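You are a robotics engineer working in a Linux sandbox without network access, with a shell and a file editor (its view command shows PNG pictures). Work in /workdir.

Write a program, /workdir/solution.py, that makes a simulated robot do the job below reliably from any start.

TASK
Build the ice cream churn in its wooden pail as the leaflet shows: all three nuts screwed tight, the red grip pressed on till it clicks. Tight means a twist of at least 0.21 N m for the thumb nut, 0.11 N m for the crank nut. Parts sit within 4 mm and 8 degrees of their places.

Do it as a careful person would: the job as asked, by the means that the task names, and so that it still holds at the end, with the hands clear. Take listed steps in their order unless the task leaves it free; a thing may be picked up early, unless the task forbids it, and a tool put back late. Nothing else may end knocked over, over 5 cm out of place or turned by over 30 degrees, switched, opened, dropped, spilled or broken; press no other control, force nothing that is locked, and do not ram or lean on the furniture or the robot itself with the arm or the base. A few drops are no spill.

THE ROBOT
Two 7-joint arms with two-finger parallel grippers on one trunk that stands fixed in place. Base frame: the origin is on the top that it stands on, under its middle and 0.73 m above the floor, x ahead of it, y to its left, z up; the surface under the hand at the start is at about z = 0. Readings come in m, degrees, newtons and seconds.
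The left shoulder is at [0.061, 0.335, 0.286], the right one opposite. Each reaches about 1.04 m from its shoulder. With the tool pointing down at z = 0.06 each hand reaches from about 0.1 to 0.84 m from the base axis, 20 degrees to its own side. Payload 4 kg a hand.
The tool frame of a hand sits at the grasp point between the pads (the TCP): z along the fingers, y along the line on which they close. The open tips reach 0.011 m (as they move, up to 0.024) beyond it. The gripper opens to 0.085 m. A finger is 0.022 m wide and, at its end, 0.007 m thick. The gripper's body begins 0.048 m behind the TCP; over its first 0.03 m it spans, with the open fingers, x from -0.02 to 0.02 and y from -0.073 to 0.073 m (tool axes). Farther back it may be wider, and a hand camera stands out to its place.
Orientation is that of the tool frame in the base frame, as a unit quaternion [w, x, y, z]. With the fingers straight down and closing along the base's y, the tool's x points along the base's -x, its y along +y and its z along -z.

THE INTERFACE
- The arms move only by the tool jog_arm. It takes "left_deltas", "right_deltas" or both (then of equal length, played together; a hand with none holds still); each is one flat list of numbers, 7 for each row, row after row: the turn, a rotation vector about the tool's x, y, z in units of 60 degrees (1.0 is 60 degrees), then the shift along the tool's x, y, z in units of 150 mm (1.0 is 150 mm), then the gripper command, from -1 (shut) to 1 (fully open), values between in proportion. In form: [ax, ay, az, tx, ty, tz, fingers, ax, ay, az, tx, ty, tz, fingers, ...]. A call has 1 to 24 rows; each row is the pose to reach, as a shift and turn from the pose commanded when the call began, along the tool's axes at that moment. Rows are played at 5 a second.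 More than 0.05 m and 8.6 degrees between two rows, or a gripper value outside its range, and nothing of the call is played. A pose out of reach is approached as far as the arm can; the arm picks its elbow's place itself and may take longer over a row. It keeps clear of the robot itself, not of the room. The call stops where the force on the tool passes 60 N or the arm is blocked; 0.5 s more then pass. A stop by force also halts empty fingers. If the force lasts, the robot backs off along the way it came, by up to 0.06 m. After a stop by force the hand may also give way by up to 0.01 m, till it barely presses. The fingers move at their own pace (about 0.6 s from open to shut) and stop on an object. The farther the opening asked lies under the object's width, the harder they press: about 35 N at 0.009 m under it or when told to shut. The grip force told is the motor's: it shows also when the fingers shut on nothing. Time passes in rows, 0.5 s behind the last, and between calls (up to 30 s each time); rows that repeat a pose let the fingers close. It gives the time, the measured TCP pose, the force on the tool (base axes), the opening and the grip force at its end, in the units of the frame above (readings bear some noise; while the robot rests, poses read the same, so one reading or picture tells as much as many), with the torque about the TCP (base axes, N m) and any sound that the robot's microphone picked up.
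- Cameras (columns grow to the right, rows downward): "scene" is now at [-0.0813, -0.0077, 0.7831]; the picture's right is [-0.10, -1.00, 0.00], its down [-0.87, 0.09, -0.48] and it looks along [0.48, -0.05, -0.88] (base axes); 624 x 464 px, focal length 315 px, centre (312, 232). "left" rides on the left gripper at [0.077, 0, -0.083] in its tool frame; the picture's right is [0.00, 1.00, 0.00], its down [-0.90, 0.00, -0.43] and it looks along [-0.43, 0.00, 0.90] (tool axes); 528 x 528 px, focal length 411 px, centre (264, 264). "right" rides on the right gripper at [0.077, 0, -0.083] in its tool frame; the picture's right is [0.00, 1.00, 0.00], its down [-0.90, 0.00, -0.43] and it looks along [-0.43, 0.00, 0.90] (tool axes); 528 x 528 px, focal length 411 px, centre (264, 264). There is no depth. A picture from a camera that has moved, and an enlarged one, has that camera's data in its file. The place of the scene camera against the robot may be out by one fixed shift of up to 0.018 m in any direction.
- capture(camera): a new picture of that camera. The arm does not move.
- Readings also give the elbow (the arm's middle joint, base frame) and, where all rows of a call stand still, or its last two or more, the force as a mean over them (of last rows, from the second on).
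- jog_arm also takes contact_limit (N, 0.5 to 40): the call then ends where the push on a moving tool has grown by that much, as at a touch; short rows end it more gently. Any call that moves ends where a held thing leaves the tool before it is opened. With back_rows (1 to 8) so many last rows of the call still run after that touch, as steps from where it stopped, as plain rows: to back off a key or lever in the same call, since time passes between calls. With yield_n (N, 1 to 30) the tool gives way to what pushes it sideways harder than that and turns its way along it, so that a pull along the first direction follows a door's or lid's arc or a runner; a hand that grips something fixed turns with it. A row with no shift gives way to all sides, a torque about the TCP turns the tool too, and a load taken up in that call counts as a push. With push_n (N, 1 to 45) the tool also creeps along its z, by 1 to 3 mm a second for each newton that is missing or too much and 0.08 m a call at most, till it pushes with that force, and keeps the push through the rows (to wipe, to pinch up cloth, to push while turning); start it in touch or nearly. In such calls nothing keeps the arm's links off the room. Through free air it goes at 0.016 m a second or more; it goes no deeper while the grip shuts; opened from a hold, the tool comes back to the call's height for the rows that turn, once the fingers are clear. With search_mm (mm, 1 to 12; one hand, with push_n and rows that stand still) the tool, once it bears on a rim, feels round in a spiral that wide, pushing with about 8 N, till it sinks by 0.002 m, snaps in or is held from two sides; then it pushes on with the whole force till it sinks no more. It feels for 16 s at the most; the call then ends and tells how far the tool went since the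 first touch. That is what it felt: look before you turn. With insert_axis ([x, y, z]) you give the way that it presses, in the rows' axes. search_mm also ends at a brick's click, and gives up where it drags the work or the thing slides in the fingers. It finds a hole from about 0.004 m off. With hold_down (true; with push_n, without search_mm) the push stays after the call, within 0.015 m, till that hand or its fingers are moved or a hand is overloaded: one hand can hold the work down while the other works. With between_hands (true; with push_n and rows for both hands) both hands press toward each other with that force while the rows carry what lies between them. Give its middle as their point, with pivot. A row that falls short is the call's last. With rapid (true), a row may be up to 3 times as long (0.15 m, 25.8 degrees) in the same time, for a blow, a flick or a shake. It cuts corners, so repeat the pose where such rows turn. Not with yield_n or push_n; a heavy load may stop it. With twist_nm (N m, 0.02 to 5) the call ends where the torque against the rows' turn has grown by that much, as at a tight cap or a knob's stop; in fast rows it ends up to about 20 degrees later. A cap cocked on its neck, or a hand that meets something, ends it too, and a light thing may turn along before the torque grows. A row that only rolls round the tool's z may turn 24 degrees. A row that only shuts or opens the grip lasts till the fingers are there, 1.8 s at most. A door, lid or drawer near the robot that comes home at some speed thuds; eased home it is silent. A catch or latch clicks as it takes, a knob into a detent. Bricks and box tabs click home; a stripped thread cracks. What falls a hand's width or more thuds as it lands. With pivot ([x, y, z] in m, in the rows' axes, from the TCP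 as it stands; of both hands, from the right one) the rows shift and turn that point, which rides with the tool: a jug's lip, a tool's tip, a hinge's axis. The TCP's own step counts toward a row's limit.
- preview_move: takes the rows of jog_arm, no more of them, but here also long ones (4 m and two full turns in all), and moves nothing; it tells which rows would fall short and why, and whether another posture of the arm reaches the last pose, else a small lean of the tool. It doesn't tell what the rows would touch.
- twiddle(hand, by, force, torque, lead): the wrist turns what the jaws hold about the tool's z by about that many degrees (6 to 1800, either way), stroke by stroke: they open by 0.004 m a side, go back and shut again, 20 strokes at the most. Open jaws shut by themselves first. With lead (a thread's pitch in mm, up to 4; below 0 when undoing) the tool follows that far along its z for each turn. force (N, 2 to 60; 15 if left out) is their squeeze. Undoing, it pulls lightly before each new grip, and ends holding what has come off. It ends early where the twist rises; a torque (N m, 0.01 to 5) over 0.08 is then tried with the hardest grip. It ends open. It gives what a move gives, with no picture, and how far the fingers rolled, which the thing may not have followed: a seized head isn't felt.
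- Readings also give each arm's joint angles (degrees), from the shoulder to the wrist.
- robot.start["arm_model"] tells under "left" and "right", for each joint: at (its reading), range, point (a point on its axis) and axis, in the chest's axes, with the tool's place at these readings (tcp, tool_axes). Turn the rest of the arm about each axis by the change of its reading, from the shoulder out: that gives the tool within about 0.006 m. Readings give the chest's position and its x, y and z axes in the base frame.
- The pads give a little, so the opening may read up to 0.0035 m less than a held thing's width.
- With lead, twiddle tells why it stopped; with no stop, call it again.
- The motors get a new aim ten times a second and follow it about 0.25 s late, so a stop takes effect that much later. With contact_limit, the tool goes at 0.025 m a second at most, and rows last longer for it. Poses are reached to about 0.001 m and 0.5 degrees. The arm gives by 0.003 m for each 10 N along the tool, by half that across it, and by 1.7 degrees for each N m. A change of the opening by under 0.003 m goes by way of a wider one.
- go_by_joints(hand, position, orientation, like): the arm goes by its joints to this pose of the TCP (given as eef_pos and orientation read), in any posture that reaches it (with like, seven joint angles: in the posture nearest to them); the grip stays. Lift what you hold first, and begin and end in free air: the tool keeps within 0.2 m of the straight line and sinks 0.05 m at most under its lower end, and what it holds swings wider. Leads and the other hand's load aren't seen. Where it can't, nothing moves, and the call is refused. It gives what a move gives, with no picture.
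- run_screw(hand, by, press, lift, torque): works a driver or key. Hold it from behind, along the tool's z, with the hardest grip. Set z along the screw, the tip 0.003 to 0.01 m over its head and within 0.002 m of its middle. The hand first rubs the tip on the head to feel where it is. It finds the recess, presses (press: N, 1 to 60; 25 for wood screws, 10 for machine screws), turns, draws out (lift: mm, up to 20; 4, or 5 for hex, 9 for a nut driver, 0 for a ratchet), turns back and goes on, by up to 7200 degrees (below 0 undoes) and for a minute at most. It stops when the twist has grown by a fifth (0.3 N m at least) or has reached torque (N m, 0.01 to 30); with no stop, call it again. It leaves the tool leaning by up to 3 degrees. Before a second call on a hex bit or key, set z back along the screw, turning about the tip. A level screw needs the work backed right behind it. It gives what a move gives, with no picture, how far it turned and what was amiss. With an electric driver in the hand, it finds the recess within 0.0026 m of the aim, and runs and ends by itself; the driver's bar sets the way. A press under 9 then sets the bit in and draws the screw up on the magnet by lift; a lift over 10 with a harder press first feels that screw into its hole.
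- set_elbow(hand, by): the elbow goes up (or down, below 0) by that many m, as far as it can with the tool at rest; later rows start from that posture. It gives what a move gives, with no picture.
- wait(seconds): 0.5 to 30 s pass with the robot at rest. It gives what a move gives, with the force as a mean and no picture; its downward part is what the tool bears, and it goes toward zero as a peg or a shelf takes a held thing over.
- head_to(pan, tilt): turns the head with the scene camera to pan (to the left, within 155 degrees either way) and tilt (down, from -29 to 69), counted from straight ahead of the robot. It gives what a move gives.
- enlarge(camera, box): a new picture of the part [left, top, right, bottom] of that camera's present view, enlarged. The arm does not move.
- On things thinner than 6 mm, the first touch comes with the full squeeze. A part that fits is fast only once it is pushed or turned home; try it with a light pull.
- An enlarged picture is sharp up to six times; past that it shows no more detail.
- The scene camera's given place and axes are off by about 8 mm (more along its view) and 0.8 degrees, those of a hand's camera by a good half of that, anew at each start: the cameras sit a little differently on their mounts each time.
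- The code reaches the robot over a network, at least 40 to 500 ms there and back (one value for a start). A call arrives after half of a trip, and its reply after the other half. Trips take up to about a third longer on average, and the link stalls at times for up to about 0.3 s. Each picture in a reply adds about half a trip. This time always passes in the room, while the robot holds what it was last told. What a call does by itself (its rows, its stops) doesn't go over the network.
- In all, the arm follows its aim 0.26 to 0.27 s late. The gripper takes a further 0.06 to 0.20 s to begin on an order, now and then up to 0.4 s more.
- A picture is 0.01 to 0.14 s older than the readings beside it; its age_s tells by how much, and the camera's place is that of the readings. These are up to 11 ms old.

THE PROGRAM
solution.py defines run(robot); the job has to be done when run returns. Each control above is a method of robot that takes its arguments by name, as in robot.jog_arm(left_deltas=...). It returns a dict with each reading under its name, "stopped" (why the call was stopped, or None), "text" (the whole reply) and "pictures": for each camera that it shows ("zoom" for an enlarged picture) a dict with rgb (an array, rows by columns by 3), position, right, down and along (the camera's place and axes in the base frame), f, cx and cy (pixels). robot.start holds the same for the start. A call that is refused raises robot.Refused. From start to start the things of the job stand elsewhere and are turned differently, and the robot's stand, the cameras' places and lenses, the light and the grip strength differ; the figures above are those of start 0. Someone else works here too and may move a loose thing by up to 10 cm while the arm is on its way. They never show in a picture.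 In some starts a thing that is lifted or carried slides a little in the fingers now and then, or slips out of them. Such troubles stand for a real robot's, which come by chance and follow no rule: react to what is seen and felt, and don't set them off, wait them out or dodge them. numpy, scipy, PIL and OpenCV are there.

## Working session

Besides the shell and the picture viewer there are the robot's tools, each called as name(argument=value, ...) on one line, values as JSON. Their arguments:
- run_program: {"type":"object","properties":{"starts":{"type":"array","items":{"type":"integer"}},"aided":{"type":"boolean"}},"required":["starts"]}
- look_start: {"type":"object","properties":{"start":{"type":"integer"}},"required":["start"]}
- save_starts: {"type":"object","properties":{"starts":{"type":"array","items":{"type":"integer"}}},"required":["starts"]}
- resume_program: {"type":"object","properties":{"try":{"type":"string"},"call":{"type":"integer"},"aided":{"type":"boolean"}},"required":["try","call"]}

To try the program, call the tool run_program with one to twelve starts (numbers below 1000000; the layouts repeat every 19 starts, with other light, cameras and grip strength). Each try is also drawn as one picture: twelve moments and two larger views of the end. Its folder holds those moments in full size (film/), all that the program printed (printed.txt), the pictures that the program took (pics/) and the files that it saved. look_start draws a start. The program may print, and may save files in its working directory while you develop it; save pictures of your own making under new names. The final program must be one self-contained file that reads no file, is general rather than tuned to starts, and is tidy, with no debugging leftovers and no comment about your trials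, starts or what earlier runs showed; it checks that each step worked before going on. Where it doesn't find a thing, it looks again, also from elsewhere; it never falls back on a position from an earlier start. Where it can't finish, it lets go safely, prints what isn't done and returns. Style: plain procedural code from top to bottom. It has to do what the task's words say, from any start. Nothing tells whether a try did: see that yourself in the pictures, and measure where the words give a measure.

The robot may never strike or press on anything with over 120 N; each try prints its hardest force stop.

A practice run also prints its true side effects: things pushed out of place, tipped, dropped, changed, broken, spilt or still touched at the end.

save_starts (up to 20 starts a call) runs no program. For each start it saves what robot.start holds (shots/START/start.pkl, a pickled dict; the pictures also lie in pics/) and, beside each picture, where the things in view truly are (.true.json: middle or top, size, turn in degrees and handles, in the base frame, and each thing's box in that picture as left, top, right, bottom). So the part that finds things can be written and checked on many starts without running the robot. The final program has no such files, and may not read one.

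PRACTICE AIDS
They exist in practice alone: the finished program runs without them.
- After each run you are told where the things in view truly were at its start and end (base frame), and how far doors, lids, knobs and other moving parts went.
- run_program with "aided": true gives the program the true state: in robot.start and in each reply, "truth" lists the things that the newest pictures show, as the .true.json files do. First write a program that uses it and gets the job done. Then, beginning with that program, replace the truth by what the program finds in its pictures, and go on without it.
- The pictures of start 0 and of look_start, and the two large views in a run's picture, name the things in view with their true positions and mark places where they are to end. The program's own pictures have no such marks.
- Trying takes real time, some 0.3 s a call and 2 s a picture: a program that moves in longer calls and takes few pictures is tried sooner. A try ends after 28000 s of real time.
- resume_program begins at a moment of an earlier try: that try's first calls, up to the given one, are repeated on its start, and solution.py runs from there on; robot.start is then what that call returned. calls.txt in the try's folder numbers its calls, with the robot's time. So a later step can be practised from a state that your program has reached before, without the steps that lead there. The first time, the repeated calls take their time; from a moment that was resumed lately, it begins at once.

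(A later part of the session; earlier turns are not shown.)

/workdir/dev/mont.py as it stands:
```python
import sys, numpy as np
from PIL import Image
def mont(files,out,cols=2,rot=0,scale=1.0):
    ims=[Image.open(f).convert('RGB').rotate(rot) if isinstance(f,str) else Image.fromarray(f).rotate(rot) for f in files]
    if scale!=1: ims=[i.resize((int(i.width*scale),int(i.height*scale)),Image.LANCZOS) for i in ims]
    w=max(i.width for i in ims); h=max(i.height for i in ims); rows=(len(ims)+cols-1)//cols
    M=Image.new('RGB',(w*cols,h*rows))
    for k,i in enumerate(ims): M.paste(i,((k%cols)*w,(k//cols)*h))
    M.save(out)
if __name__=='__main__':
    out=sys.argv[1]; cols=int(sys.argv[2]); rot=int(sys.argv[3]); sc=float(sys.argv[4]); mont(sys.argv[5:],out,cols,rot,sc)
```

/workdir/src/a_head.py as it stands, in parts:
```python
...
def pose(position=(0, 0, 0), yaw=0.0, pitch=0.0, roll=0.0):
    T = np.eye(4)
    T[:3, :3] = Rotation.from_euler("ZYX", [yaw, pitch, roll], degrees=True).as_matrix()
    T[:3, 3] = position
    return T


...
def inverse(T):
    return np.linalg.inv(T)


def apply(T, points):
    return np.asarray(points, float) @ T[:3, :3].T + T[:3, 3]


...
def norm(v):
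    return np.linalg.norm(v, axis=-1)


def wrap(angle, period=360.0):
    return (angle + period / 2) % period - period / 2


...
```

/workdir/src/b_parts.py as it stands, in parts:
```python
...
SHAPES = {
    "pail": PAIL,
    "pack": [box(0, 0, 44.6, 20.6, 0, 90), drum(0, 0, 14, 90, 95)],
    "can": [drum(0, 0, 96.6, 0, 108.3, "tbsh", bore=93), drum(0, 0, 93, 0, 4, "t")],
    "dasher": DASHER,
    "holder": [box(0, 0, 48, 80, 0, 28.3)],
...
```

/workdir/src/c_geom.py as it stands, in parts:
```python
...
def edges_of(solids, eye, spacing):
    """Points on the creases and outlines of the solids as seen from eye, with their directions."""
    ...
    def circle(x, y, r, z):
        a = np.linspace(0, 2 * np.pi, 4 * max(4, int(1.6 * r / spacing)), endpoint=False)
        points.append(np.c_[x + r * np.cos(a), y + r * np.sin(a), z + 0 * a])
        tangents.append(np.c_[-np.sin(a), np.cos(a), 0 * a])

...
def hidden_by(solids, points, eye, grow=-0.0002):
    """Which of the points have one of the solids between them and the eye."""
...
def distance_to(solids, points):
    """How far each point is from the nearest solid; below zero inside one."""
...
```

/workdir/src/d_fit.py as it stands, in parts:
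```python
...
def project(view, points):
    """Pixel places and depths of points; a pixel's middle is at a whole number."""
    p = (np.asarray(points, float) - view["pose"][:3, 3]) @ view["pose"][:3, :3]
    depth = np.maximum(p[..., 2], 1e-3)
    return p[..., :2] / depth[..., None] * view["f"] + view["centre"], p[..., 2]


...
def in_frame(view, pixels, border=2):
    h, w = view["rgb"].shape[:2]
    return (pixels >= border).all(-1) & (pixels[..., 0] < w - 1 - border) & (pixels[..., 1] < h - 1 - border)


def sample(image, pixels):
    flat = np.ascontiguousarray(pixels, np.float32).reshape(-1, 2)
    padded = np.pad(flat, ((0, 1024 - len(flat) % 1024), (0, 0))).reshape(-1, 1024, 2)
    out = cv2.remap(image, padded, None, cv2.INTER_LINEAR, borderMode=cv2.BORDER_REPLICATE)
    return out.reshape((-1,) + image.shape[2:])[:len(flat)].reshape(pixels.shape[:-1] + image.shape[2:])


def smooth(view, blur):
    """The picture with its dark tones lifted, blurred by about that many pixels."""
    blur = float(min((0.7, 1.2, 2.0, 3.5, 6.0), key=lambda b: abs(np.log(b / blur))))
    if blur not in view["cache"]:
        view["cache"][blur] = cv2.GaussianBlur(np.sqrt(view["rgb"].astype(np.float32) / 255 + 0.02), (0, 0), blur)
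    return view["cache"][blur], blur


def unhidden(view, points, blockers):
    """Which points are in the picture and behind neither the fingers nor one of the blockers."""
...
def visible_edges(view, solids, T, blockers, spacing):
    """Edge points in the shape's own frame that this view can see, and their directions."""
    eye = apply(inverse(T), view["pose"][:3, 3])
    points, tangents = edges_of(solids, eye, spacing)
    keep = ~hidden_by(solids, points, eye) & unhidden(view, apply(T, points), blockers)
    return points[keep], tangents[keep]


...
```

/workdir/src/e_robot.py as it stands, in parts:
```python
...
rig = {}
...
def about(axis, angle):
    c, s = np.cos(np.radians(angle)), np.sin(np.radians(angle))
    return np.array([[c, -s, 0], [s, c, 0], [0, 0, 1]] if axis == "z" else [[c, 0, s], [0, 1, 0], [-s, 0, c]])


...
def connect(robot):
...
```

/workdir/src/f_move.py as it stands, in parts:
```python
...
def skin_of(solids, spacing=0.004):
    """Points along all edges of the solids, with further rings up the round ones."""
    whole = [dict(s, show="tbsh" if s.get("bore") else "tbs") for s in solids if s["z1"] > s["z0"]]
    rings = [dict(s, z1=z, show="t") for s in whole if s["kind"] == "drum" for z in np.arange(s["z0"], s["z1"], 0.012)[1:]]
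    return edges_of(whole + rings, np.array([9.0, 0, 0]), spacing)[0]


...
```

```bash
cd /workdir && cat dev/sv.py dev/meas.py && ls runs/024_start11 && python3 - <<'E'
import pickle,glob,cv2,numpy as np
ims=[]
for s in (11,13,17,18):
    for f in sorted(glob.glob(f'runs/024_start{s}/v*.pkl')):
        ims.append(pickle.load(open(f,'rb'))['rgb'])
rows=[np.hstack(ims[i:i+2]) for i in range(0,8,2)]
cv2.imwrite('view/a.png',np.vstack(rows)[...,::-1])
E
```

```text
"sv.py run cols scale [n ...] -> view/a.png"
exec(open('/workdir/dev/meas.py').read())
run=sys.argv[1]; run=int(run) if run.isdigit() else run
d=glob.glob(f'/workdir/runs/{run:03d}_*')[0] if isinstance(run,int) else '/workdir/runs/'+run
ns=[int(a) for a in sys.argv[4:]] or [int(f[-8:-4]) for f in sorted(glob.glob(d+'/v*.pkl'))]
ims=[]
for n in ns:
    v=L(run,n); im=v['rgb'] if v['camera']=='scene' else v['rgb'][::-1,::-1]
    im=im.copy(); cv2.putText(im,str(n),(4,24),0,0.8,(255,255,0),2); ims.append(im)
mont(ims,'/workdir/view/a.png',int(sys.argv[2]),0,float(sys.argv[3])); print(ns)
import pickle,sys,glob
import numpy as np
for f in ['a_head','b_parts','c_geom','d_fit']: exec(open(f'/workdir/src/{f}.py').read())
sys.path.insert(0,'/workdir/dev')
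from mont import mont
np.set_printoptions(precision=4,suppress=True,linewidth=160)
def mkview(p,cal=np.eye(4),f0=410.9):
    T=np.eye(4); R=np.c_[p['right'],p['down'],p['along']]; u,_,vt=np.linalg.svd(R); T[:3,:3]=u@vt; T[:3,3]=p['position']
    return dict(rgb=p['rgb'],given=T,pose=T@cal,f=p['f'],centre=np.array([p['cx'],p['cy']])-0.5,zoom=p['f']/f0,cache={},fingers=[])
CAL=twist(np.r_[np.array([8.1153,1.129,7.3086])*1e-3,np.radians([0.3554,0.3714,0.2787])])
def V(n,run='005_start12'): return mkview(list(pickle.load(open(f'/workdir/runs/{run}/{n}.pkl','rb'))['pictures'].values())[0],CAL)
def overlay(view,items,blockers=(),spacing=0.001,scale=1,crop=True):
    im=cv2.resize(view['rgb'],None,fx=scale,fy=scale,interpolation=cv2.INTER_CUBIC).copy()
    for solids,T in items:
        P,_=visible_edges(view,solids,T,blockers,spacing)
        for u in project(view,apply(T,P))[0]: cv2.circle(im,tuple(int(round(x)) for x in (u+0.5)*scale-0.5),0 if scale<2 else 1,(255,0,255),-1)
    return im
def pt(view,u,v,z,T=np.eye(4),s=1.0,o=(0,0)):
    "pixel read off a 180-degree rotated montage"
    return apply(inverse(T),on_level(view,np.array([527-(u-o[0])/s,527-(v-o[1])/s]),z))*1000
def tri(*obs):
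    A=np.zeros((3,3));b=np.zeros(3)
    for view,u,v,s,o in obs:
        d=rays_of(view,np.array([527-(u-o[0])/s,527-(v-o[1])/s])); d/=norm(d); M=np.eye(3)-np.outer(d,d); A+=M; b+=M@view['pose'][:3,3]
    return np.linalg.solve(A,b)*1000
def fitdims(make,dims,T,views,fixed=(),reaches=(0.003,0.002,0.001,0.001,0.0005,0.0005),yaw=True,spacing=0.001537):
    dims=dict(dims); keys=[k for k in dims if k not in fixed]
    for reach in reaches:
        J=[];m=[];W=[]
        for view in views:
            eye=apply(inverse(T),view['pose'][:3,3]); sol=make(**dims)
            P,Tn=edges_of(sol,eye,spacing); keep=~hidden_by(sol,P,eye)&unhidden(view,apply(T,P),())
            if keep.sum()<5: continue
            px,n,size=edge_normals(view,T,P[keep],Tn[keep]); off,st=find_edges(view,px,n,max(reach/np.median(size),1.5))
            cols=[((project(view,apply(T@twist(1e-6*np.eye(6)[k]),P[keep]))[0]-px)*n).sum(1)*1e3 for k in (0,1,5)]
            for k in keys:
                for e in (1e-3,-1e-3):
                    Q=edges_of(make(**{**dims,k:dims[k]+e}),eye,spacing)[0]
                    if len(Q)==len(P): break
                cols.append(((project(view,apply(T,Q[keep]))[0]-px)*n).sum(1)/e)
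            J.append(np.array(cols).T*size[:,None]*1e3); m.append(off*size*1e3); W.append(np.minimum(st/CLEAR_EDGE,1)**2*min(view['zoom'],4)/4)
        J=np.vstack(J);m=np.concatenate(m);W=np.concatenate(W); x=np.zeros(J.shape[1]); reg=np.ones(len(x))*0.05; reg[2]=1e-5 if yaw else 1e9
        for k in range(10):
            w=W/(1+((m-J@x)/(reach*500))**2)**2; H=J.T@(J*w[:,None])+np.diag(reg); x=np.linalg.solve(H,J.T@(w*m))
        T=T@twist(np.array([x[0],x[1],0,0,0,x[2]])*1e-3)
        for k,d in zip(keys,x[3:]): dims[k]+=d
    sd=np.sqrt(np.diag(np.linalg.inv(H)))*0.3
    print(T[:2,3].round(4),round(yaw_of(T),2),' '.join(f'{k}={dims[k]:.2f}({s:.2f})' for k,s in zip(keys,sd[3:])),'mad',np.median(abs(m-J@x)).round(3))
    return dims,T
def L(run,n):
    f=glob.glob(f'/workdir/runs/{run:03d}_*/v{n:04d}.pkl') if isinstance(run,int) else [f'/workdir/runs/{run}/v{n:04d}.pkl']
    v=pickle.load(open(f[0],'rb'))
    if v['rgb'].ndim<3: v['rgb']=cv2.imdecode(v['rgb'],1)
    return v
calls.txt
film
film.png
pics
printed.txt
solution.py
v0010.pkl
v0012.pkl
```

View /workdir/view/a.png

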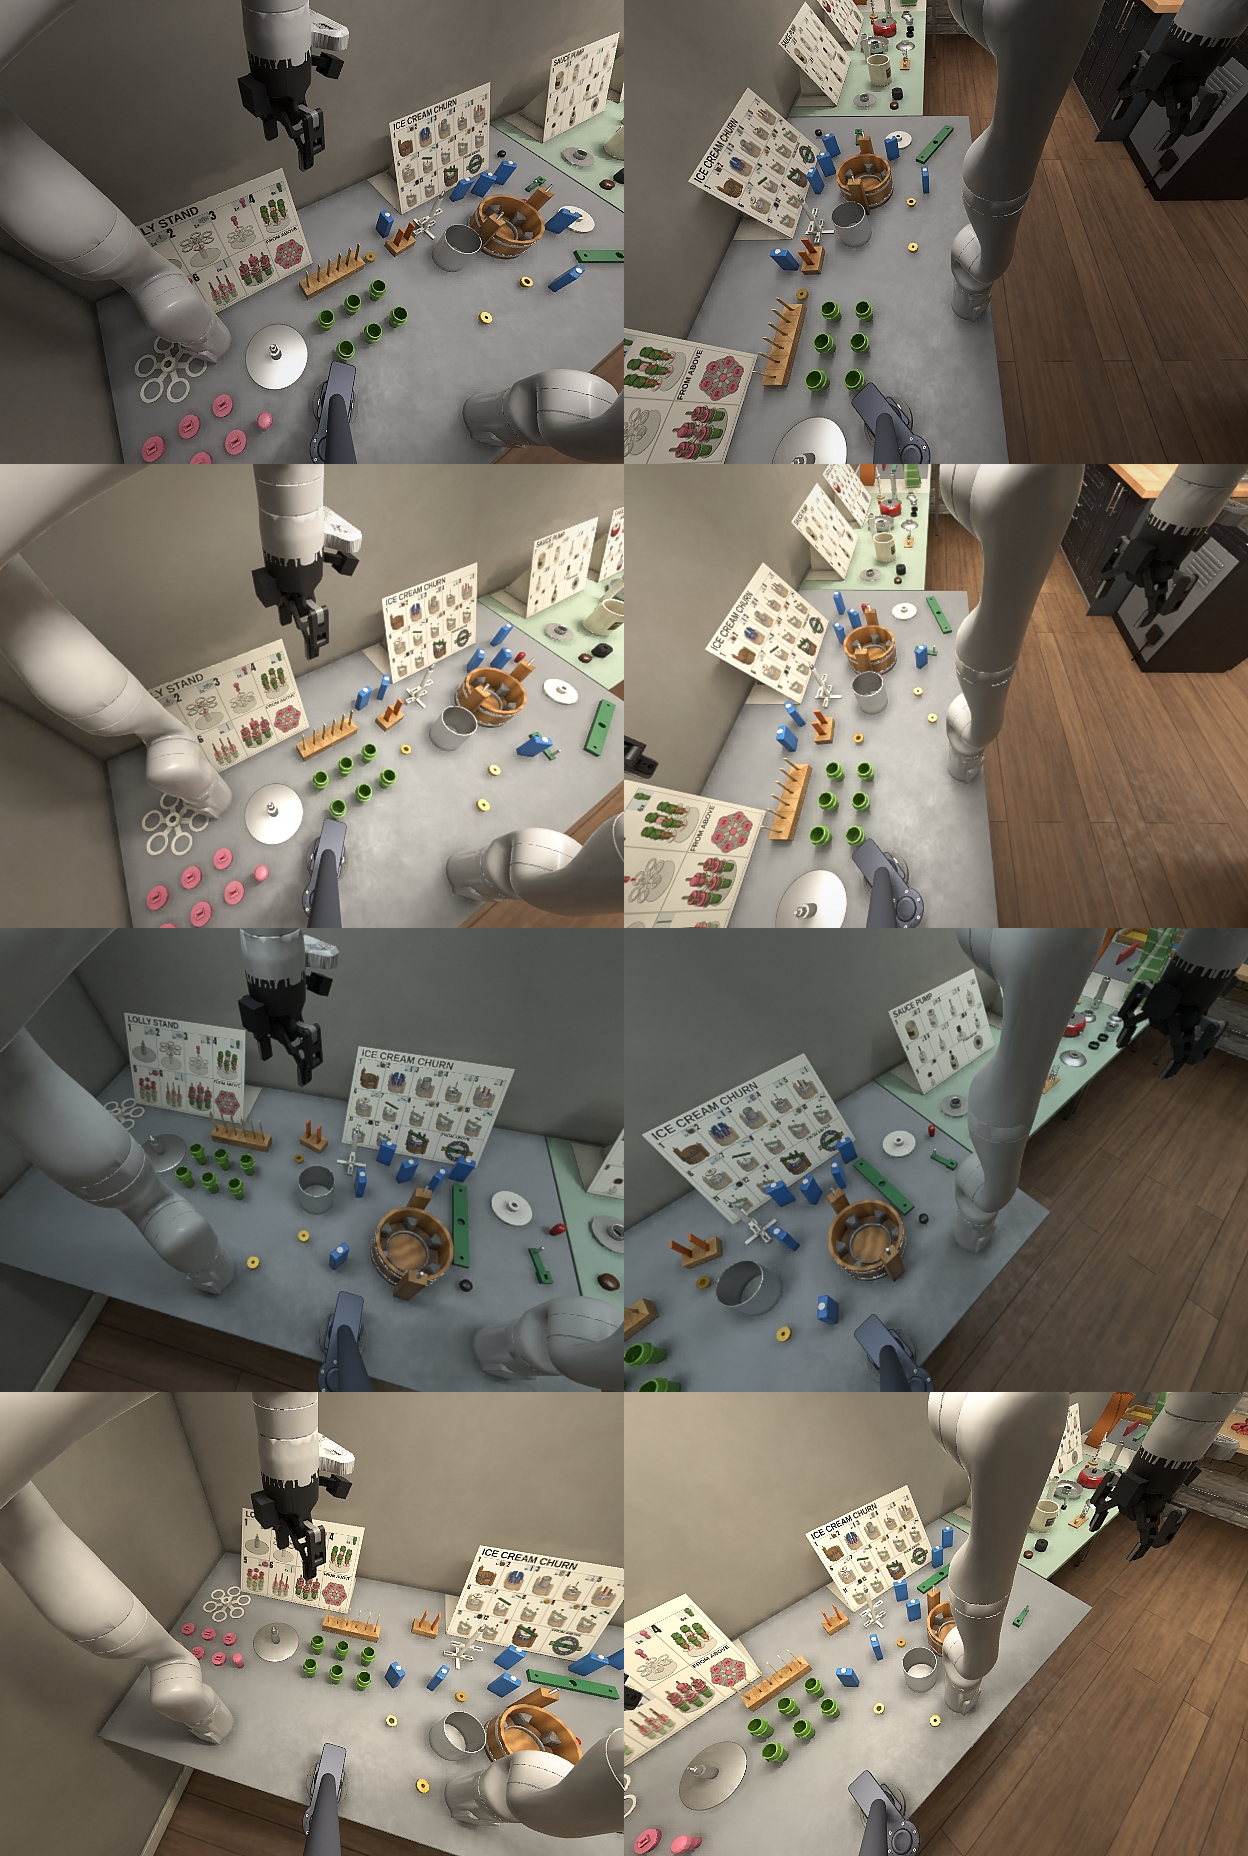

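```bash
cd /workdir && cat dev/t2.py dev/lay.py dev/mont.py && ls shots/12 shots/12/pics && cat shots/12/pics/*scene*.true.json | head -c 1500; ls runs/008_start0 runs/024_start12
```

```text
import pickle,glob,numpy as np,sys,cv2,json
sys.path.insert(0,'/workdir/dev')
from base import *
from scipy.optimize import least_squares
np.set_printoptions(precision=4,suppress=True,linewidth=160)
for k in (19,20,21,26,30,37):
    a=json.load(open(f'shots/{k}/pics/000_scene.true.json'))['things']; b=json.load(open(f'shots/{k%19}/pics/000_scene.true.json'))['things']
    s=pickle.load(open(f'shots/{k}/start.pkl','rb'))
    print(k,[ (x['centre'][:2],y['centre'][:2]) for x,y in zip(a[:3],b[:3])], s['right_joint angles'])
fs=[f'runs/005_start12/{n}.pkl' for n in ['cal0','cal1','cal2','cal3','cal4','cal5','w0','w1','pailobl_0','pailobl2_0','dashobl_0']]
P=[list(pickle.load(open(f,'rb'))['pictures'].values())[0] for f in fs]
sift=cv2.SIFT_create(3000)
K=[sift.detectAndCompute(cv2.cvtColor(p['rgb'],cv2.COLOR_RGB2GRAY),None) for p in P]
def cam(p,x):
    R=np.c_[p['right'],p['down'],p['along']]; u,_,vt=np.linalg.svd(R); R=u@vt
    return p['position']+R@x[:3]*1e-3, R@Rot.from_rotvec(x[3:6],degrees=True).as_matrix()
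def rays(p,uv,x):
    c,R=cam(p,x); f=p['f']*(1+x[6]*1e-2); d=np.c_[(uv[:,0]+0.5-p['cx'])/f,(uv[:,1]+0.5-p['cy'])/f,np.ones(len(uv))]
    if p['f']<420:
        r2=(d[:,:2]**2).sum(1); d[:,:2]*=(1+x[7]*1e-2*r2)[:,None]
    d=d@R.T; return c,d/np.linalg.norm(d,axis=1)[:,None]
M=[]
bf=cv2.BFMatcher()
for i in range(len(P)):
    for j in range(i):
        m=[a for a,b in bf.knnMatch(K[i][1],K[j][1],2) if a.distance<0.7*b.distance]
        if len(m)<5: continue
        a=np.array([K[i][0][q.queryIdx].pt for q in m])-0.25; b=np.array([K[j][0][q.trainIdx].pt for q in m])-0.25
        M.append([i,j,a,b])
def res(x,split=False):
    o=[]
    for i,j,a,b in M:
        c1,d1=rays(P[i],a,x); c2,d2=rays(P[j],b,x)
        n=np.cross(d1,d2); nn=np.linalg.norm(n,axis=1)
        o.append((n@(c1-c2))/nn*1000)
    return o if split else np.concatenate(o)
x=np.zeros(8)
for thr in (15,3,1):
    r=res(x,True)
    for m,e in zip(M,r):
        k=abs(e)<thr; m[2]=m[2][k]; m[3]=m[3][k]
    s=least_squares(lambda y:res(np.r_[y,0,0]),x[:6],loss='soft_l1',f_scale=0.2); x[:6]=s.x
    print(thr,len(s.fun),x,np.median(abs(s.fun)))
s=least_squares(res,x,loss='soft_l1',f_scale=0.2); print(s.x,np.median(abs(s.fun)), np.sqrt(np.diag(np.linalg.inv(s.jac.T@s.jac)))*0.2)
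for m,e in zip(M,res(x,True)):
    if len(e)>15: print(m[0],m[1],len(e),round(np.median(e),3),round(e.std(),3))
import pickle, json, numpy as np
from PIL import Image
ims=[]
for s in range(19):
    d=pickle.load(open(f'shots/{s}/start.pkl','rb'))
    t=json.load(open(f'shots/{s}/pics/000_scene.true.json'))['things']
    names={}
    for c in ['scene','left','right']:
        for th in json.load(open(f'shots/{s}/pics/000_{c}.true.json'))['things']:
            names[(th['name'],tuple(th['centre']))]=th
    print(s, d['left_eef_pos'], d['right_eef_pos'], d['head pan, tilt'], d['chest position'], np.round(d['pictures']['scene']['position'],3), d['pictures']['scene']['f'], d['pictures']['left']['f'],d['pictures']['right']['f'])
    print('   ', '; '.join(f"{k[0].split()[-1]} {k[1][0]:.2f},{k[1][1]:.2f},{k[1][2]:.3f} {v['yaw']:.0f}" for k,v in names.items()))
    ims.append(d['pictures']['scene']['rgb'])
for k in range(0,19,4):
    M=np.zeros((464*2,624*2,3),np.uint8)
    for i,im in enumerate(ims[k:k+4]):
        M[(i//2)*464:(i//2+1)*464,(i%2)*624:(i%2+1)*624]=im
    Image.fromarray(M).save(f'view/lay{k//4}.png')
import sys, numpy as np
from PIL import Image
def mont(files,out,cols=2,rot=0,scale=1.0):
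    ims=[Image.open(f).convert('RGB').rotate(rot) if isinstance(f,str) else Image.fromarray(f).rotate(rot) for f in files]
    if scale!=1: ims=[i.resize((int(i.width*scale),int(i.height*scale)),Image.LANCZOS) for i in ims]
    w=max(i.width for i in ims); h=max(i.height for i in ims); rows=(len(ims)+cols-1)//cols
    M=Image.new('RGB',(w*cols,h*rows))
    for k,i in enumerate(ims): M.paste(i,((k%cols)*w,(k//cols)*h))
    M.save(out)
if __name__=='__main__':
    out=sys.argv[1]; cols=int(sys.argv[2]); rot=int(sys.argv[3]); sc=float(sys.argv[4]); mont(sys.argv[5:],out,cols,rot,sc)
shots/12:
pics
start.pkl

shots/12/pics:
000_left.json
000_left.png
000_left.true.json
000_right.json
000_right.png
000_right.true.json
000_scene.json
000_scene.png
000_scene.true.json
{"time_s": 0.0, "things": [{"name": "churn pail", "centre": [0.33, -0.2, 0.089], "size": [0.226, 0.18, 0.178], "yaw": -90.0, "tilt": 0, "foot_top_z": [0.0, 0.178], "box": [290, 207, 372, 274]}, {"name": "freezer pack", "centre": [0.362, 0.1, 0.048], "size": [0.046, 0.022, 0.095], "yaw": 156.0, "tilt": 0, "foot_top_z": [0.0, 0.095], "box": [219, 240, 237, 268]}, {"name": "freezer pack", "centre": [0.451, -0.139, 0.048], "size": [0.046, 0.022, 0.095], "yaw": -91.0, "tilt": 0, "foot_top_z": [0.0, 0.095], "box": [292, 202, 307, 224]}, {"name": "freezer pack", "centre": [0.198, -0.22, 0.048], "size": [0.046, 0.022, 0.095], "yaw": -143.0, "tilt": 0, "foot_top_z": [0.0, 0.095], "box": [340, 265, 360, 290]}, {"name": "freezer pack", "centre": [0.515, -0.188, 0.048], "size": [0.046, 0.022, 0.095], "yaw": -83.0, "tilt": 0, "foot_top_z": [0.0, 0.095], "box": [302, 183, 317, 207]}, {"name": "freezer pack", "centre": [0.457, -0.263, 0.048], "size": [0.046, 0.022, 0.095], "yaw": 99.0, "tilt": 0, "foot_top_z": [0.0, 0.095], "box":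 [328, 192, 344, 210]}, {"name": "freezer pack", "centre": [0.52, -0.276, 0.048], "size": [0.046, 0.022, 0.095], "yaw": -90.0, "tilt": 0, "foot_top_z": [0.0, 0.095], "box": [326, 178, 342, 201]}, {"name": "scraper slat", "centre": [0.483, 0.118, 0.054], "size": [0.02, 0.005, 0.092], "yaw": -15.0, "tilt": 0, "foot_top_z": [0.008, 0.1], "box": [212, 210, 221, 229]}, {"name": "scraper slat", "centre": [0.473, 0.08, 0.054], "size": [0.02, 0.005, 0.092], "yaw": -15.0, "runs/008_start0:
calls.txt
film
film.png
pics
printed.txt
solution.py
v0012.pkl
v0014.pkl

runs/024_start12:
calls.txt
film
film.png
pics
printed.txt
solution.py
v0012.pkl
v0014.pkl
```

```bash
cd /workdir && cat > dev/lib.py <<'E'
import pickle,sys,glob,json,time,os
import numpy as np
for f in sorted(glob.glob('/workdir/src/*.py')): exec(compile(open(f).read(),f,'exec'))
sys.path.insert(0,'/workdir/dev')
from mont import mont
def say(*a): print(*a)
def load(f):
    v=pickle.load(open(f,'rb'))
    if v['rgb'].ndim<3: v['rgb']=cv2.imdecode(v['rgb'],1)
    return v
def views_of(d): return [load(f) for f in sorted(glob.glob(f'/workdir/runs/{d}/v*.pkl'))]
NAMES={'churn pail':'pail','freezer pack':'pack','scraper slat':'slat','churn can':'can','churn dasher':'dasher','can lid':'lid','churn bridge':'bridge','bearing bush':'bush','churn crank':'crank','thumb nut':'thumb nut','crank nut':'crank nut','crank grip':'grip'}
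def truth_of(s):
    out={}
    for d in glob.glob('/workdir/shots/*'):
        if int(d.split('/')[-1])%19!=s%19: continue
        for f in glob.glob(d+'/pics/*.true.json'):
            for t in json.load(open(f))['things']:
                if t['name'] in NAMES:
                    k=NAMES[t['name']]; T=pose((*t['centre'][:2],t['foot_top_z'][0]),t['yaw'])
                    if k=='crank': T=T@pose((-0.0297,0,0))
                    out[(k,tuple(t['centre']))]=(k,T)
    return list(out.values())
def start_of(s):
    class R: start=pickle.load(open(f'/workdir/shots/{s%19}/start.pkl','rb')); Refused=RuntimeError
    connect(R); return R
def show(T): return f"{(T[:3,3]*1e3).round(1)} ypr {Rotation.from_matrix(T[:3,:3]).as_euler('ZYX',degrees=True).round(1)}"
def overlay(view,items,blockers=(),spacing=0.002,scale=1,colour=(255,0,255)):
    im=cv2.resize(view['rgb'],None,fx=scale,fy=scale,interpolation=cv2.INTER_CUBIC).copy()
    for solids,T in items:
        P,_=visible_edges(view,solids,T,blockers,spacing)
        for u in project(view,apply(T,P))[0]: cv2.circle(im,tuple(int(round(x)) for x in (u+0.5)*scale-0.5),0,colour,-1)
    return im
E
cat > dev/t9.py <<'E'
exec(open('/workdir/dev/lib.py').read())
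# blue blobs in scene views
for s in range(19):
    vs=views_of(f'008_start{s}' if s<10 else f'024_start{s}')
    out=[]
    for v in vs:
        px=project(v,np.array([[x,y,0] for x in np.arange(0.1,0.6,0.02) for y in np.arange(-0.4,0.4,0.02)]))[0]
        g=np.median(sample(v['rgb'],px[in_frame(v,px)]),0)
        out.append(g)
    g=np.mean(out,0)
    hsv=[cv2.cvtColor((v['rgb']/g).astype(np.float32),cv2.COLOR_RGB2HSV) for v in vs]
    m=np.vstack([h[(h[...,1]>0.45)&(h[...,0]>190)&(h[...,0]<250)&(h[...,2]>0.3)] for h in hsv])
    print(s,out,len(m),np.percentile(m,[10,50,90],axis=0).round(2).T.tolist(),len(truth_of(s)))
E
python3 dev/t9.py
```

```text
0 [array([139. , 138.5, 137. ]), array([138., 137., 135.])] 4072 [[212.55, 214.46, 216.04], [0.51, 0.64, 0.7], [0.57, 0.8, 1.27]] 19
1 [array([158., 152., 141.]), array([155., 148., 137.])] 3055 [[213.03, 214.35, 215.88], [0.5, 0.61, 0.66], [0.65, 0.81, 1.29]] 20
2 [array([125., 124., 123.]), array([126. , 123.5, 122. ])] 2711 [[213.29, 214.42, 215.9], [0.51, 0.63, 0.69], [0.72, 0.88, 1.36]] 21
3 [array([152., 144., 139.]), array([156., 148., 143.])] 2053 [[212.62, 214.16, 215.87], [0.5, 0.61, 0.67], [0.62, 0.82, 1.3]] 16
4 [array([155., 151., 145.]), array([155., 150., 144.])] 2488 [[213.44, 214.83, 216.64], [0.5, 0.6, 0.67], [0.72, 0.87, 1.28]] 16
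5 [array([139., 131., 119.]), array([140., 133., 120.])] 2548 [[213.75, 214.89, 216.57], [0.5, 0.62, 0.69], [0.65, 0.87, 1.33]] 16
6 [array([151., 149., 152.]), array([152. , 149.5, 151. ])] 4259 [[213.17, 214.62, 216.4], [0.53, 0.65, 0.7], [0.72, 0.86, 1.35]] 16
7 [array([149., 138., 128.]), array([151., 139., 129.])] 2298 [[213.72, 215.37, 217.33], [0.5, 0.59, 0.65], [0.7, 0.84, 1.4]] 19
8 [array([155., 149., 144.]), array([155., 149., 143.])] 2060 [[212.96, 214.63, 216.47], [0.5, 0.59, 0.66], [0.62, 0.81, 1.39]] 16
9 [array([132., 130., 134.]), array([137., 133., 135.])] 2896 [[213.83, 215.11, 216.73], [0.51, 0.62, 0.69], [0.72, 0.87, 1.32]] 16
10 [array([152., 148., 140.]), array([152., 148., 139.])] 2714 [[212.8, 214.12, 215.78], [0.51, 0.6, 0.67], [0.62, 0.85, 1.27]] 16
11 [array([132., 128., 124.]), array([130.5, 127. , 123. ])] 3495 [[213.83, 214.87, 216.27], [0.52, 0.65, 0.7], [0.53, 0.79, 1.17]] 16
12 [array([155. , 148. , 140.5]), array([157., 149., 141.])] 3133 [[213.79, 215.14, 216.81], [0.5, 0.6, 0.68], [0.58, 0.8, 1.35]] 16
13 [array([185., 179., 168.]), array([183., 177., 165.])] 2146 [[214.06, 215.49, 217.09], [0.49, 0.57, 0.63], [0.65, 0.8, 1.27]] 16
14 [array([138., 137., 133.]), array([130., 129., 125.])] 3955 [[213.67, 214.88, 216.36], [0.5, 0.6, 0.67], [0.6, 0.78, 1.35]] 16
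15 [array([151., 148., 142.]), array([152., 148., 142.])] 3786 [[212.71, 214.1, 215.6], [0.51, 0.65, 0.7], [0.63, 0.85, 1.32]] 16
16 [array([137., 140., 141.]), array([136., 138., 139.])] 1810 [[213.4, 214.85, 216.79], [0.48, 0.59, 0.68], [0.61, 0.81, 1.34]] 16
17 [array([100., 104., 107.]), array([100., 105., 107.])] 3509 [[212.54, 213.82, 215.14], [0.5, 0.64, 0.7], [0.7, 0.85, 1.36]] 16
18 [array([172., 163., 148.]), array([184., 174., 158.])] 3316 [[212.15, 214.4, 215.85], [0.51, 0.63, 0.68], [0.59, 0.82, 1.29]] 17
```

```bash
cd /workdir && cat > src/g_search.py <<'E'
# ---------------------------------------------------------------- finding things in pictures
# Colours are (hue, its tolerance, least and most saturation, least and most brightness) against the table's grey.

CELL = 0.0015
WOOD = (28, 12, 0.35, 1.0, 0.25, 9)
COLOURS = {
    "pail": WOOD, "holder": WOOD, "rack": WOOD, "slat": (22, 12, 0.5, 1.0, 0.25, 9),
    "pack": (214, 14, 0.3, 1.0, 0.25, 9), "bridge": (140, 18, 0.25, 1.0, 0.2, 9), "crank": (140, 18, 0.25, 1.0, 0.2, 9),
    "mould": (95, 20, 0.35, 1.0, 0.15, 9), "thumb nut": (45, 12, 0.25, 1.0, 0.5, 9), "bush": (36, 12, 0.4, 1.0, 0.3, 9),
    "grip": (0, 14, 0.45, 1.0, 0.25, 9), "crank nut": (0, 180, 0, 1.0, 0, 0.5), "can": (0, 180, 0, 0.2, 0.25, 9),
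    "lid": (0, 180, 0, 0.2, 0.9, 9), "dasher": (0, 180, 0, 0.2, 0.8, 9)}
SYMMETRY = {"pail": 180, "pack": 180, "dasher": 180, "holder": 180, "slat": 180, "bridge": 180, "rack": 180, "crank": 360}


def learn_grey(views, places):
    """Takes the usual colour at these places on the table as the camera's grey."""
    seen = [sample(view["rgb"], project(view, places[unhidden(view, places, ())])[0]) for view in views]
    rig["grey"][views[0]["camera"]] = np.median(np.vstack(seen), axis=0)


def colour_mask(view, kind):
    if "hsv" not in view["cache"]:
        balanced = cv2.GaussianBlur(view["rgb"].astype(np.float32), (0, 0), 0.6) / rig["grey"][view["camera"]]
        view["cache"]["hsv"] = cv2.cvtColor(balanced.astype(np.float32), cv2.COLOR_RGB2HSV)
    h, s, v = cv2.split(view["cache"]["hsv"])
    hue, tolerance, s0, s1, v0, v1 = COLOURS[kind]
    return ((np.abs(wrap(h - hue)) <= tolerance) & (s >= s0) & (s <= s1) & (v >= v0) & (v <= v1)).astype(np.float32)


def open_mask(view):
    """1 where the picture shows the room, 0 at its border and on the fingers."""
    if "open" not in view["cache"]:
        mask = np.pad(np.ones(np.array(view["rgb"].shape[:2]) - 8, np.float32), 4)
        for solids, T in view["fingers"]:
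            for solid in solids:
                pixels, depth = project(view, apply(T, skin_of([solid], 0.005)))
                if (depth > 0.01).any():
                    outline = cv2.convexHull(pixels[depth > 0.01].astype(np.int32))
                    cv2.polylines(cv2.fillConvexPoly(mask, outline, 0), [outline], True, 0, 12)
        view["cache"]["open"] = mask
    return view["cache"]["open"]


def laid_flat(views, area, height, layer_of):
    """The mean over the views of a layer made from each, as if all they show lay at this height."""
    low, high = area
    size = tuple(np.ceil((high - low) / CELL).astype(int))
    total, count = 0.0, np.full(size[::-1] + (1,), 1e-3, np.float32)
    for view in views:
        K = np.array([[view["f"], 0, view["centre"][0]], [0, view["f"], view["centre"][1]], [0, 0, 1]])
        H = K @ inverse(view["pose"])[:3] @ [[CELL, 0, low[0]], [0, CELL, low[1]], [0, 0, height], [0, 0, 1]]

        def flat(image):
            return cv2.warpPerspective(image, H, size, flags=cv2.WARP_INVERSE_MAP | cv2.INTER_LINEAR)

        weight = flat(open_mask(view))[..., None]
        total = total + weight * layer_of(view, flat, (view["pose"][2, 3] - height) / view["f"])
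        count += weight
    return total / count


def edge_layer(view, flat, pixel_size):
    """The direction of the edges as a doubled angle, near length 1 where they are clear."""
    image = flat(smooth(view, 0.6 * CELL / pixel_size)[0])
    gx, gy = cv2.Sobel(image, -1, 1, 0, scale=1 / 8), cv2.Sobel(image, -1, 0, 1, scale=1 / 8)
    xx, yy, xy = (cv2.transform(product, np.ones((1, 3))) for product in (gx * gx, gy * gy, gx * gy))
    return np.dstack([yy - xx, -2 * xy]) / (xx + yy + 0.025 ** 2)[..., None]


def inner_points(solids, spacing=0.003):
    """Points well inside the solids."""
    skin = skin_of(solids, 0.02)
    low, high = skin.min(0), skin.max(0)
    points = np.random.default_rng(0).uniform(low, high, (int(np.prod((high - low) / spacing)) + 2000, 3))
    return points[distance_to(solids, points) < -0.0012][:300]


def candidates(kind, views, area, cache, count):
    """The poses at which the colour and the edges seen from above fit the kind best."""
    solids, low = SHAPES[kind], area[0]
    inner = inner_points(solids)
    level = np.median(inner[:, 2])
    inner = inner[np.argsort(np.abs(inner[:, 2] - level))[:40], :2]
    colour = laid_flat(views, area, level, lambda view, flat, _: flat(colour_mask(view, kind))[..., None])[..., 0]
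    eye = np.array([0, 0, 9.0])
    points, tangents = edges_of([dict(s, show=s["show"].replace("b", "").replace("l", "")) for s in solids], eye, 0.002)
    keep = ~hidden_by(solids, points, eye) & (np.abs(tangents[:, 2]) < 0.1)
    points, tangents = (a[keep][::1 + keep.sum() // 90] for a in (points, tangents))
    heights = np.round(points[:, 2] / 0.004) * 0.004
    yaws = np.arange(0, SYMMETRY.get(kind, 1), np.clip(np.degrees(0.004 / norm(points[:, :2]).max()), 2.5, 10))
    turns = [about("z", yaw)[:2, :2] for yaw in yaws]
    ring = np.vstack([inner @ R.T for R in turns] + [-inner]) / CELL
    kernel = np.histogram2d(ring[:, 1], ring[:, 0], 181, [[-90.5, 90.5]] * 2)[0].astype(np.float32)
    likely = cv2.filter2D(colour, -1, kernel / kernel.sum(), borderType=cv2.BORDER_CONSTANT)[::2, ::2]
    cells = np.argwhere(likely > max(0.45 * likely.max(), 0.03))[:, ::-1] * 2
    if not len(cells):
        return []

    def gather(layer, offsets):
        at = np.clip(cells[:, None] + np.round(offsets / CELL).astype(int), 0, np.array(colour.shape[::-1]) - 1)
        return layer[at[..., 1], at[..., 0]]

    scores = np.zeros((len(yaws), len(cells)))
    for height in np.unique(heights):
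        if height not in cache:
            cache[height] = cv2.GaussianBlur(laid_flat(views, area, height, edge_layer), (0, 0), 0.8)
        for k, R in enumerate(turns):
            along = tangents[heights == height, :2] @ R.T
            doubled = np.c_[along[:, 0] ** 2 - along[:, 1] ** 2, 2 * along[:, 0] * along[:, 1]]
            scores[k] += np.einsum("cpk,pk->c", gather(cache[height], points[heights == height, :2] @ R.T), doubled)
    scores = scores / len(points) * [gather(colour, inner @ R.T).mean(1) for R in turns]
    best, found = scores.max(0), []
    while len(found) < count and best.max() > 0.03:
        k = best.argmax()
        found.append((best[k], pose((*(low + cells[k] * CELL), 0), yaws[scores[:, k].argmax()])))
        best[norm(cells - cells[k]) * CELL < 0.02] = 0
    return found


E
cat > dev/t9.py <<'E'
exec(open('/workdir/dev/lib.py').read())
rig['grey']={}
for s in range(19):
    vs=views_of(f'008_start{s}' if s<10 else f'024_start{s}')
    learn_grey(vs,np.array([[x,y,0] for x in np.arange(0.1,0.6,0.02) for y in np.arange(-0.4,0.4,0.02)]))
    area=np.array([[-0.1,-1.0],[1.0,1.0]]); cache={}; tr=truth_of(s); t0=time.time()
    for kind,n in (('pack',8),('pail',2)):
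        c=candidates(kind,vs,area,cache,n)
        print(s,kind,' '.join(f"{sc:.2f}:{min(norm(T[:2,3]-U[:2,3]) for k,U in tr if k==kind)*1e3:.0f}" for sc,T in c),round(time.time()-t0,1))
E
python3 dev/t9.py
```

```text
0 pack 0.42:21 0.37:23 0.35:27 0.31:17 0.27:21 0.24:20 0.23:5 0.21:3 0.3
0 pail 0.37:14 0.20:34 1.6
1 pack 0.49:17 0.47:18 0.47:19 0.46:17 0.44:18 0.40:19 0.30:40 0.30:41 0.3
1 pail 0.43:13 0.21:27 1.6
2 pack 0.35:12 0.31:8 0.24:10 0.22:8 0.22:16 0.20:25 0.18:32 0.18:18 0.2
2 pail 0.28:16 0.15:4 1.2
3 pack 0.40:15 0.38:13 0.35:14 0.32:13 0.32:15 0.27:31 0.26:12 0.23:34 0.3
3 pail 0.39:14 0.17:14 1.6
4 pack 0.25:18 0.22:14 0.22:11 0.21:12 0.21:33 0.19:13 0.17:21 0.16:16 0.2
4 pail 0.26:11 0.17:18 1.6
5 pack 0.54:11 0.48:9 0.47:9 0.39:9 0.34:7 0.28:9 0.24:15 0.24:26 0.2
5 pail 0.34:7 0.17:26 1.1
6 pack 0.34:4 0.31:2 0.28:0 0.27:2 0.24:6 0.20:36 0.19:23 0.19:11 0.3
6 pail 0.38:4 0.20:17 1.3
7 pack 0.46:24 0.44:22 0.41:22 0.40:25 0.28:47 0.22:44 0.22:49 0.22:8 0.2
7 pail 0.25:22 0.13:4 1.3
8 pack 0.37:13 0.26:18 0.24:13 0.22:19 0.18:8 0.18:9 0.18:1 0.16:7 0.2
8 pail 0.30:13 0.20:10 0.9
9 pack 0.45:31 0.44:13 0.31:4 0.30:9 0.27:18 0.27:52 0.21:7 0.20:10 0.2
9 pail 0.31:6 0.18:20 1.0
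10 pack 0.37:10 0.30:13 0.28:4 0.25:6 0.23:25 0.19:7 0.17:23 0.15:21 0.2
10 pail 0.34:9 0.22:15 1.5
11 pack 0.57:21 0.41:9 0.40:9 0.35:23 0.33:26 0.28:16 0.27:15 0.25:13 0.3
11 pail 0.26:15 0.15:34 2.3
12 pack 0.38:27 0.36:9 0.36:8 0.34:26 0.33:31 0.29:14 0.27:22 0.26:33 0.3
12 pail 0.32:21 0.19:4 1.3
13 pack 0.37:6 0.35:5 0.30:19 0.25:6 0.23:45 0.22:17 0.19:23 0.18:9 0.2
13 pail 0.22:4 0.12:22 2.4
14 pack 0.32:37 0.30:42 0.30:33 0.30:42 0.27:40 0.26:31 0.24:33 0.22:30 0.2
14 pail 0.27:36 0.26:28 1.4
15 pack 0.42:15 0.37:13 0.36:38 0.34:14 0.33:21 0.29:26 0.28:30 0.26:20 0.3
15 pail 0.36:13 0.22:18 1.2
16 pack 0.52:16 0.44:23 0.37:17 0.28:29 0.26:19 0.22:35 0.22:22 0.18:41 0.2
16 pail 0.33:17 0.18:36 1.4
17 pack 0.38:26 0.35:23 0.29:21 0.25:24 0.25:46 0.25:15 0.24:16 0.21:16 0.2
17 pail 0.27:20 0.20:24 1.4
18 pack 0.47:10 0.47:8 0.40:11 0.35:12 0.33:25 0.31:35 0.30:32 0.28:22 0.3
18 pail 0.15:11 0.09:504 1.1
```

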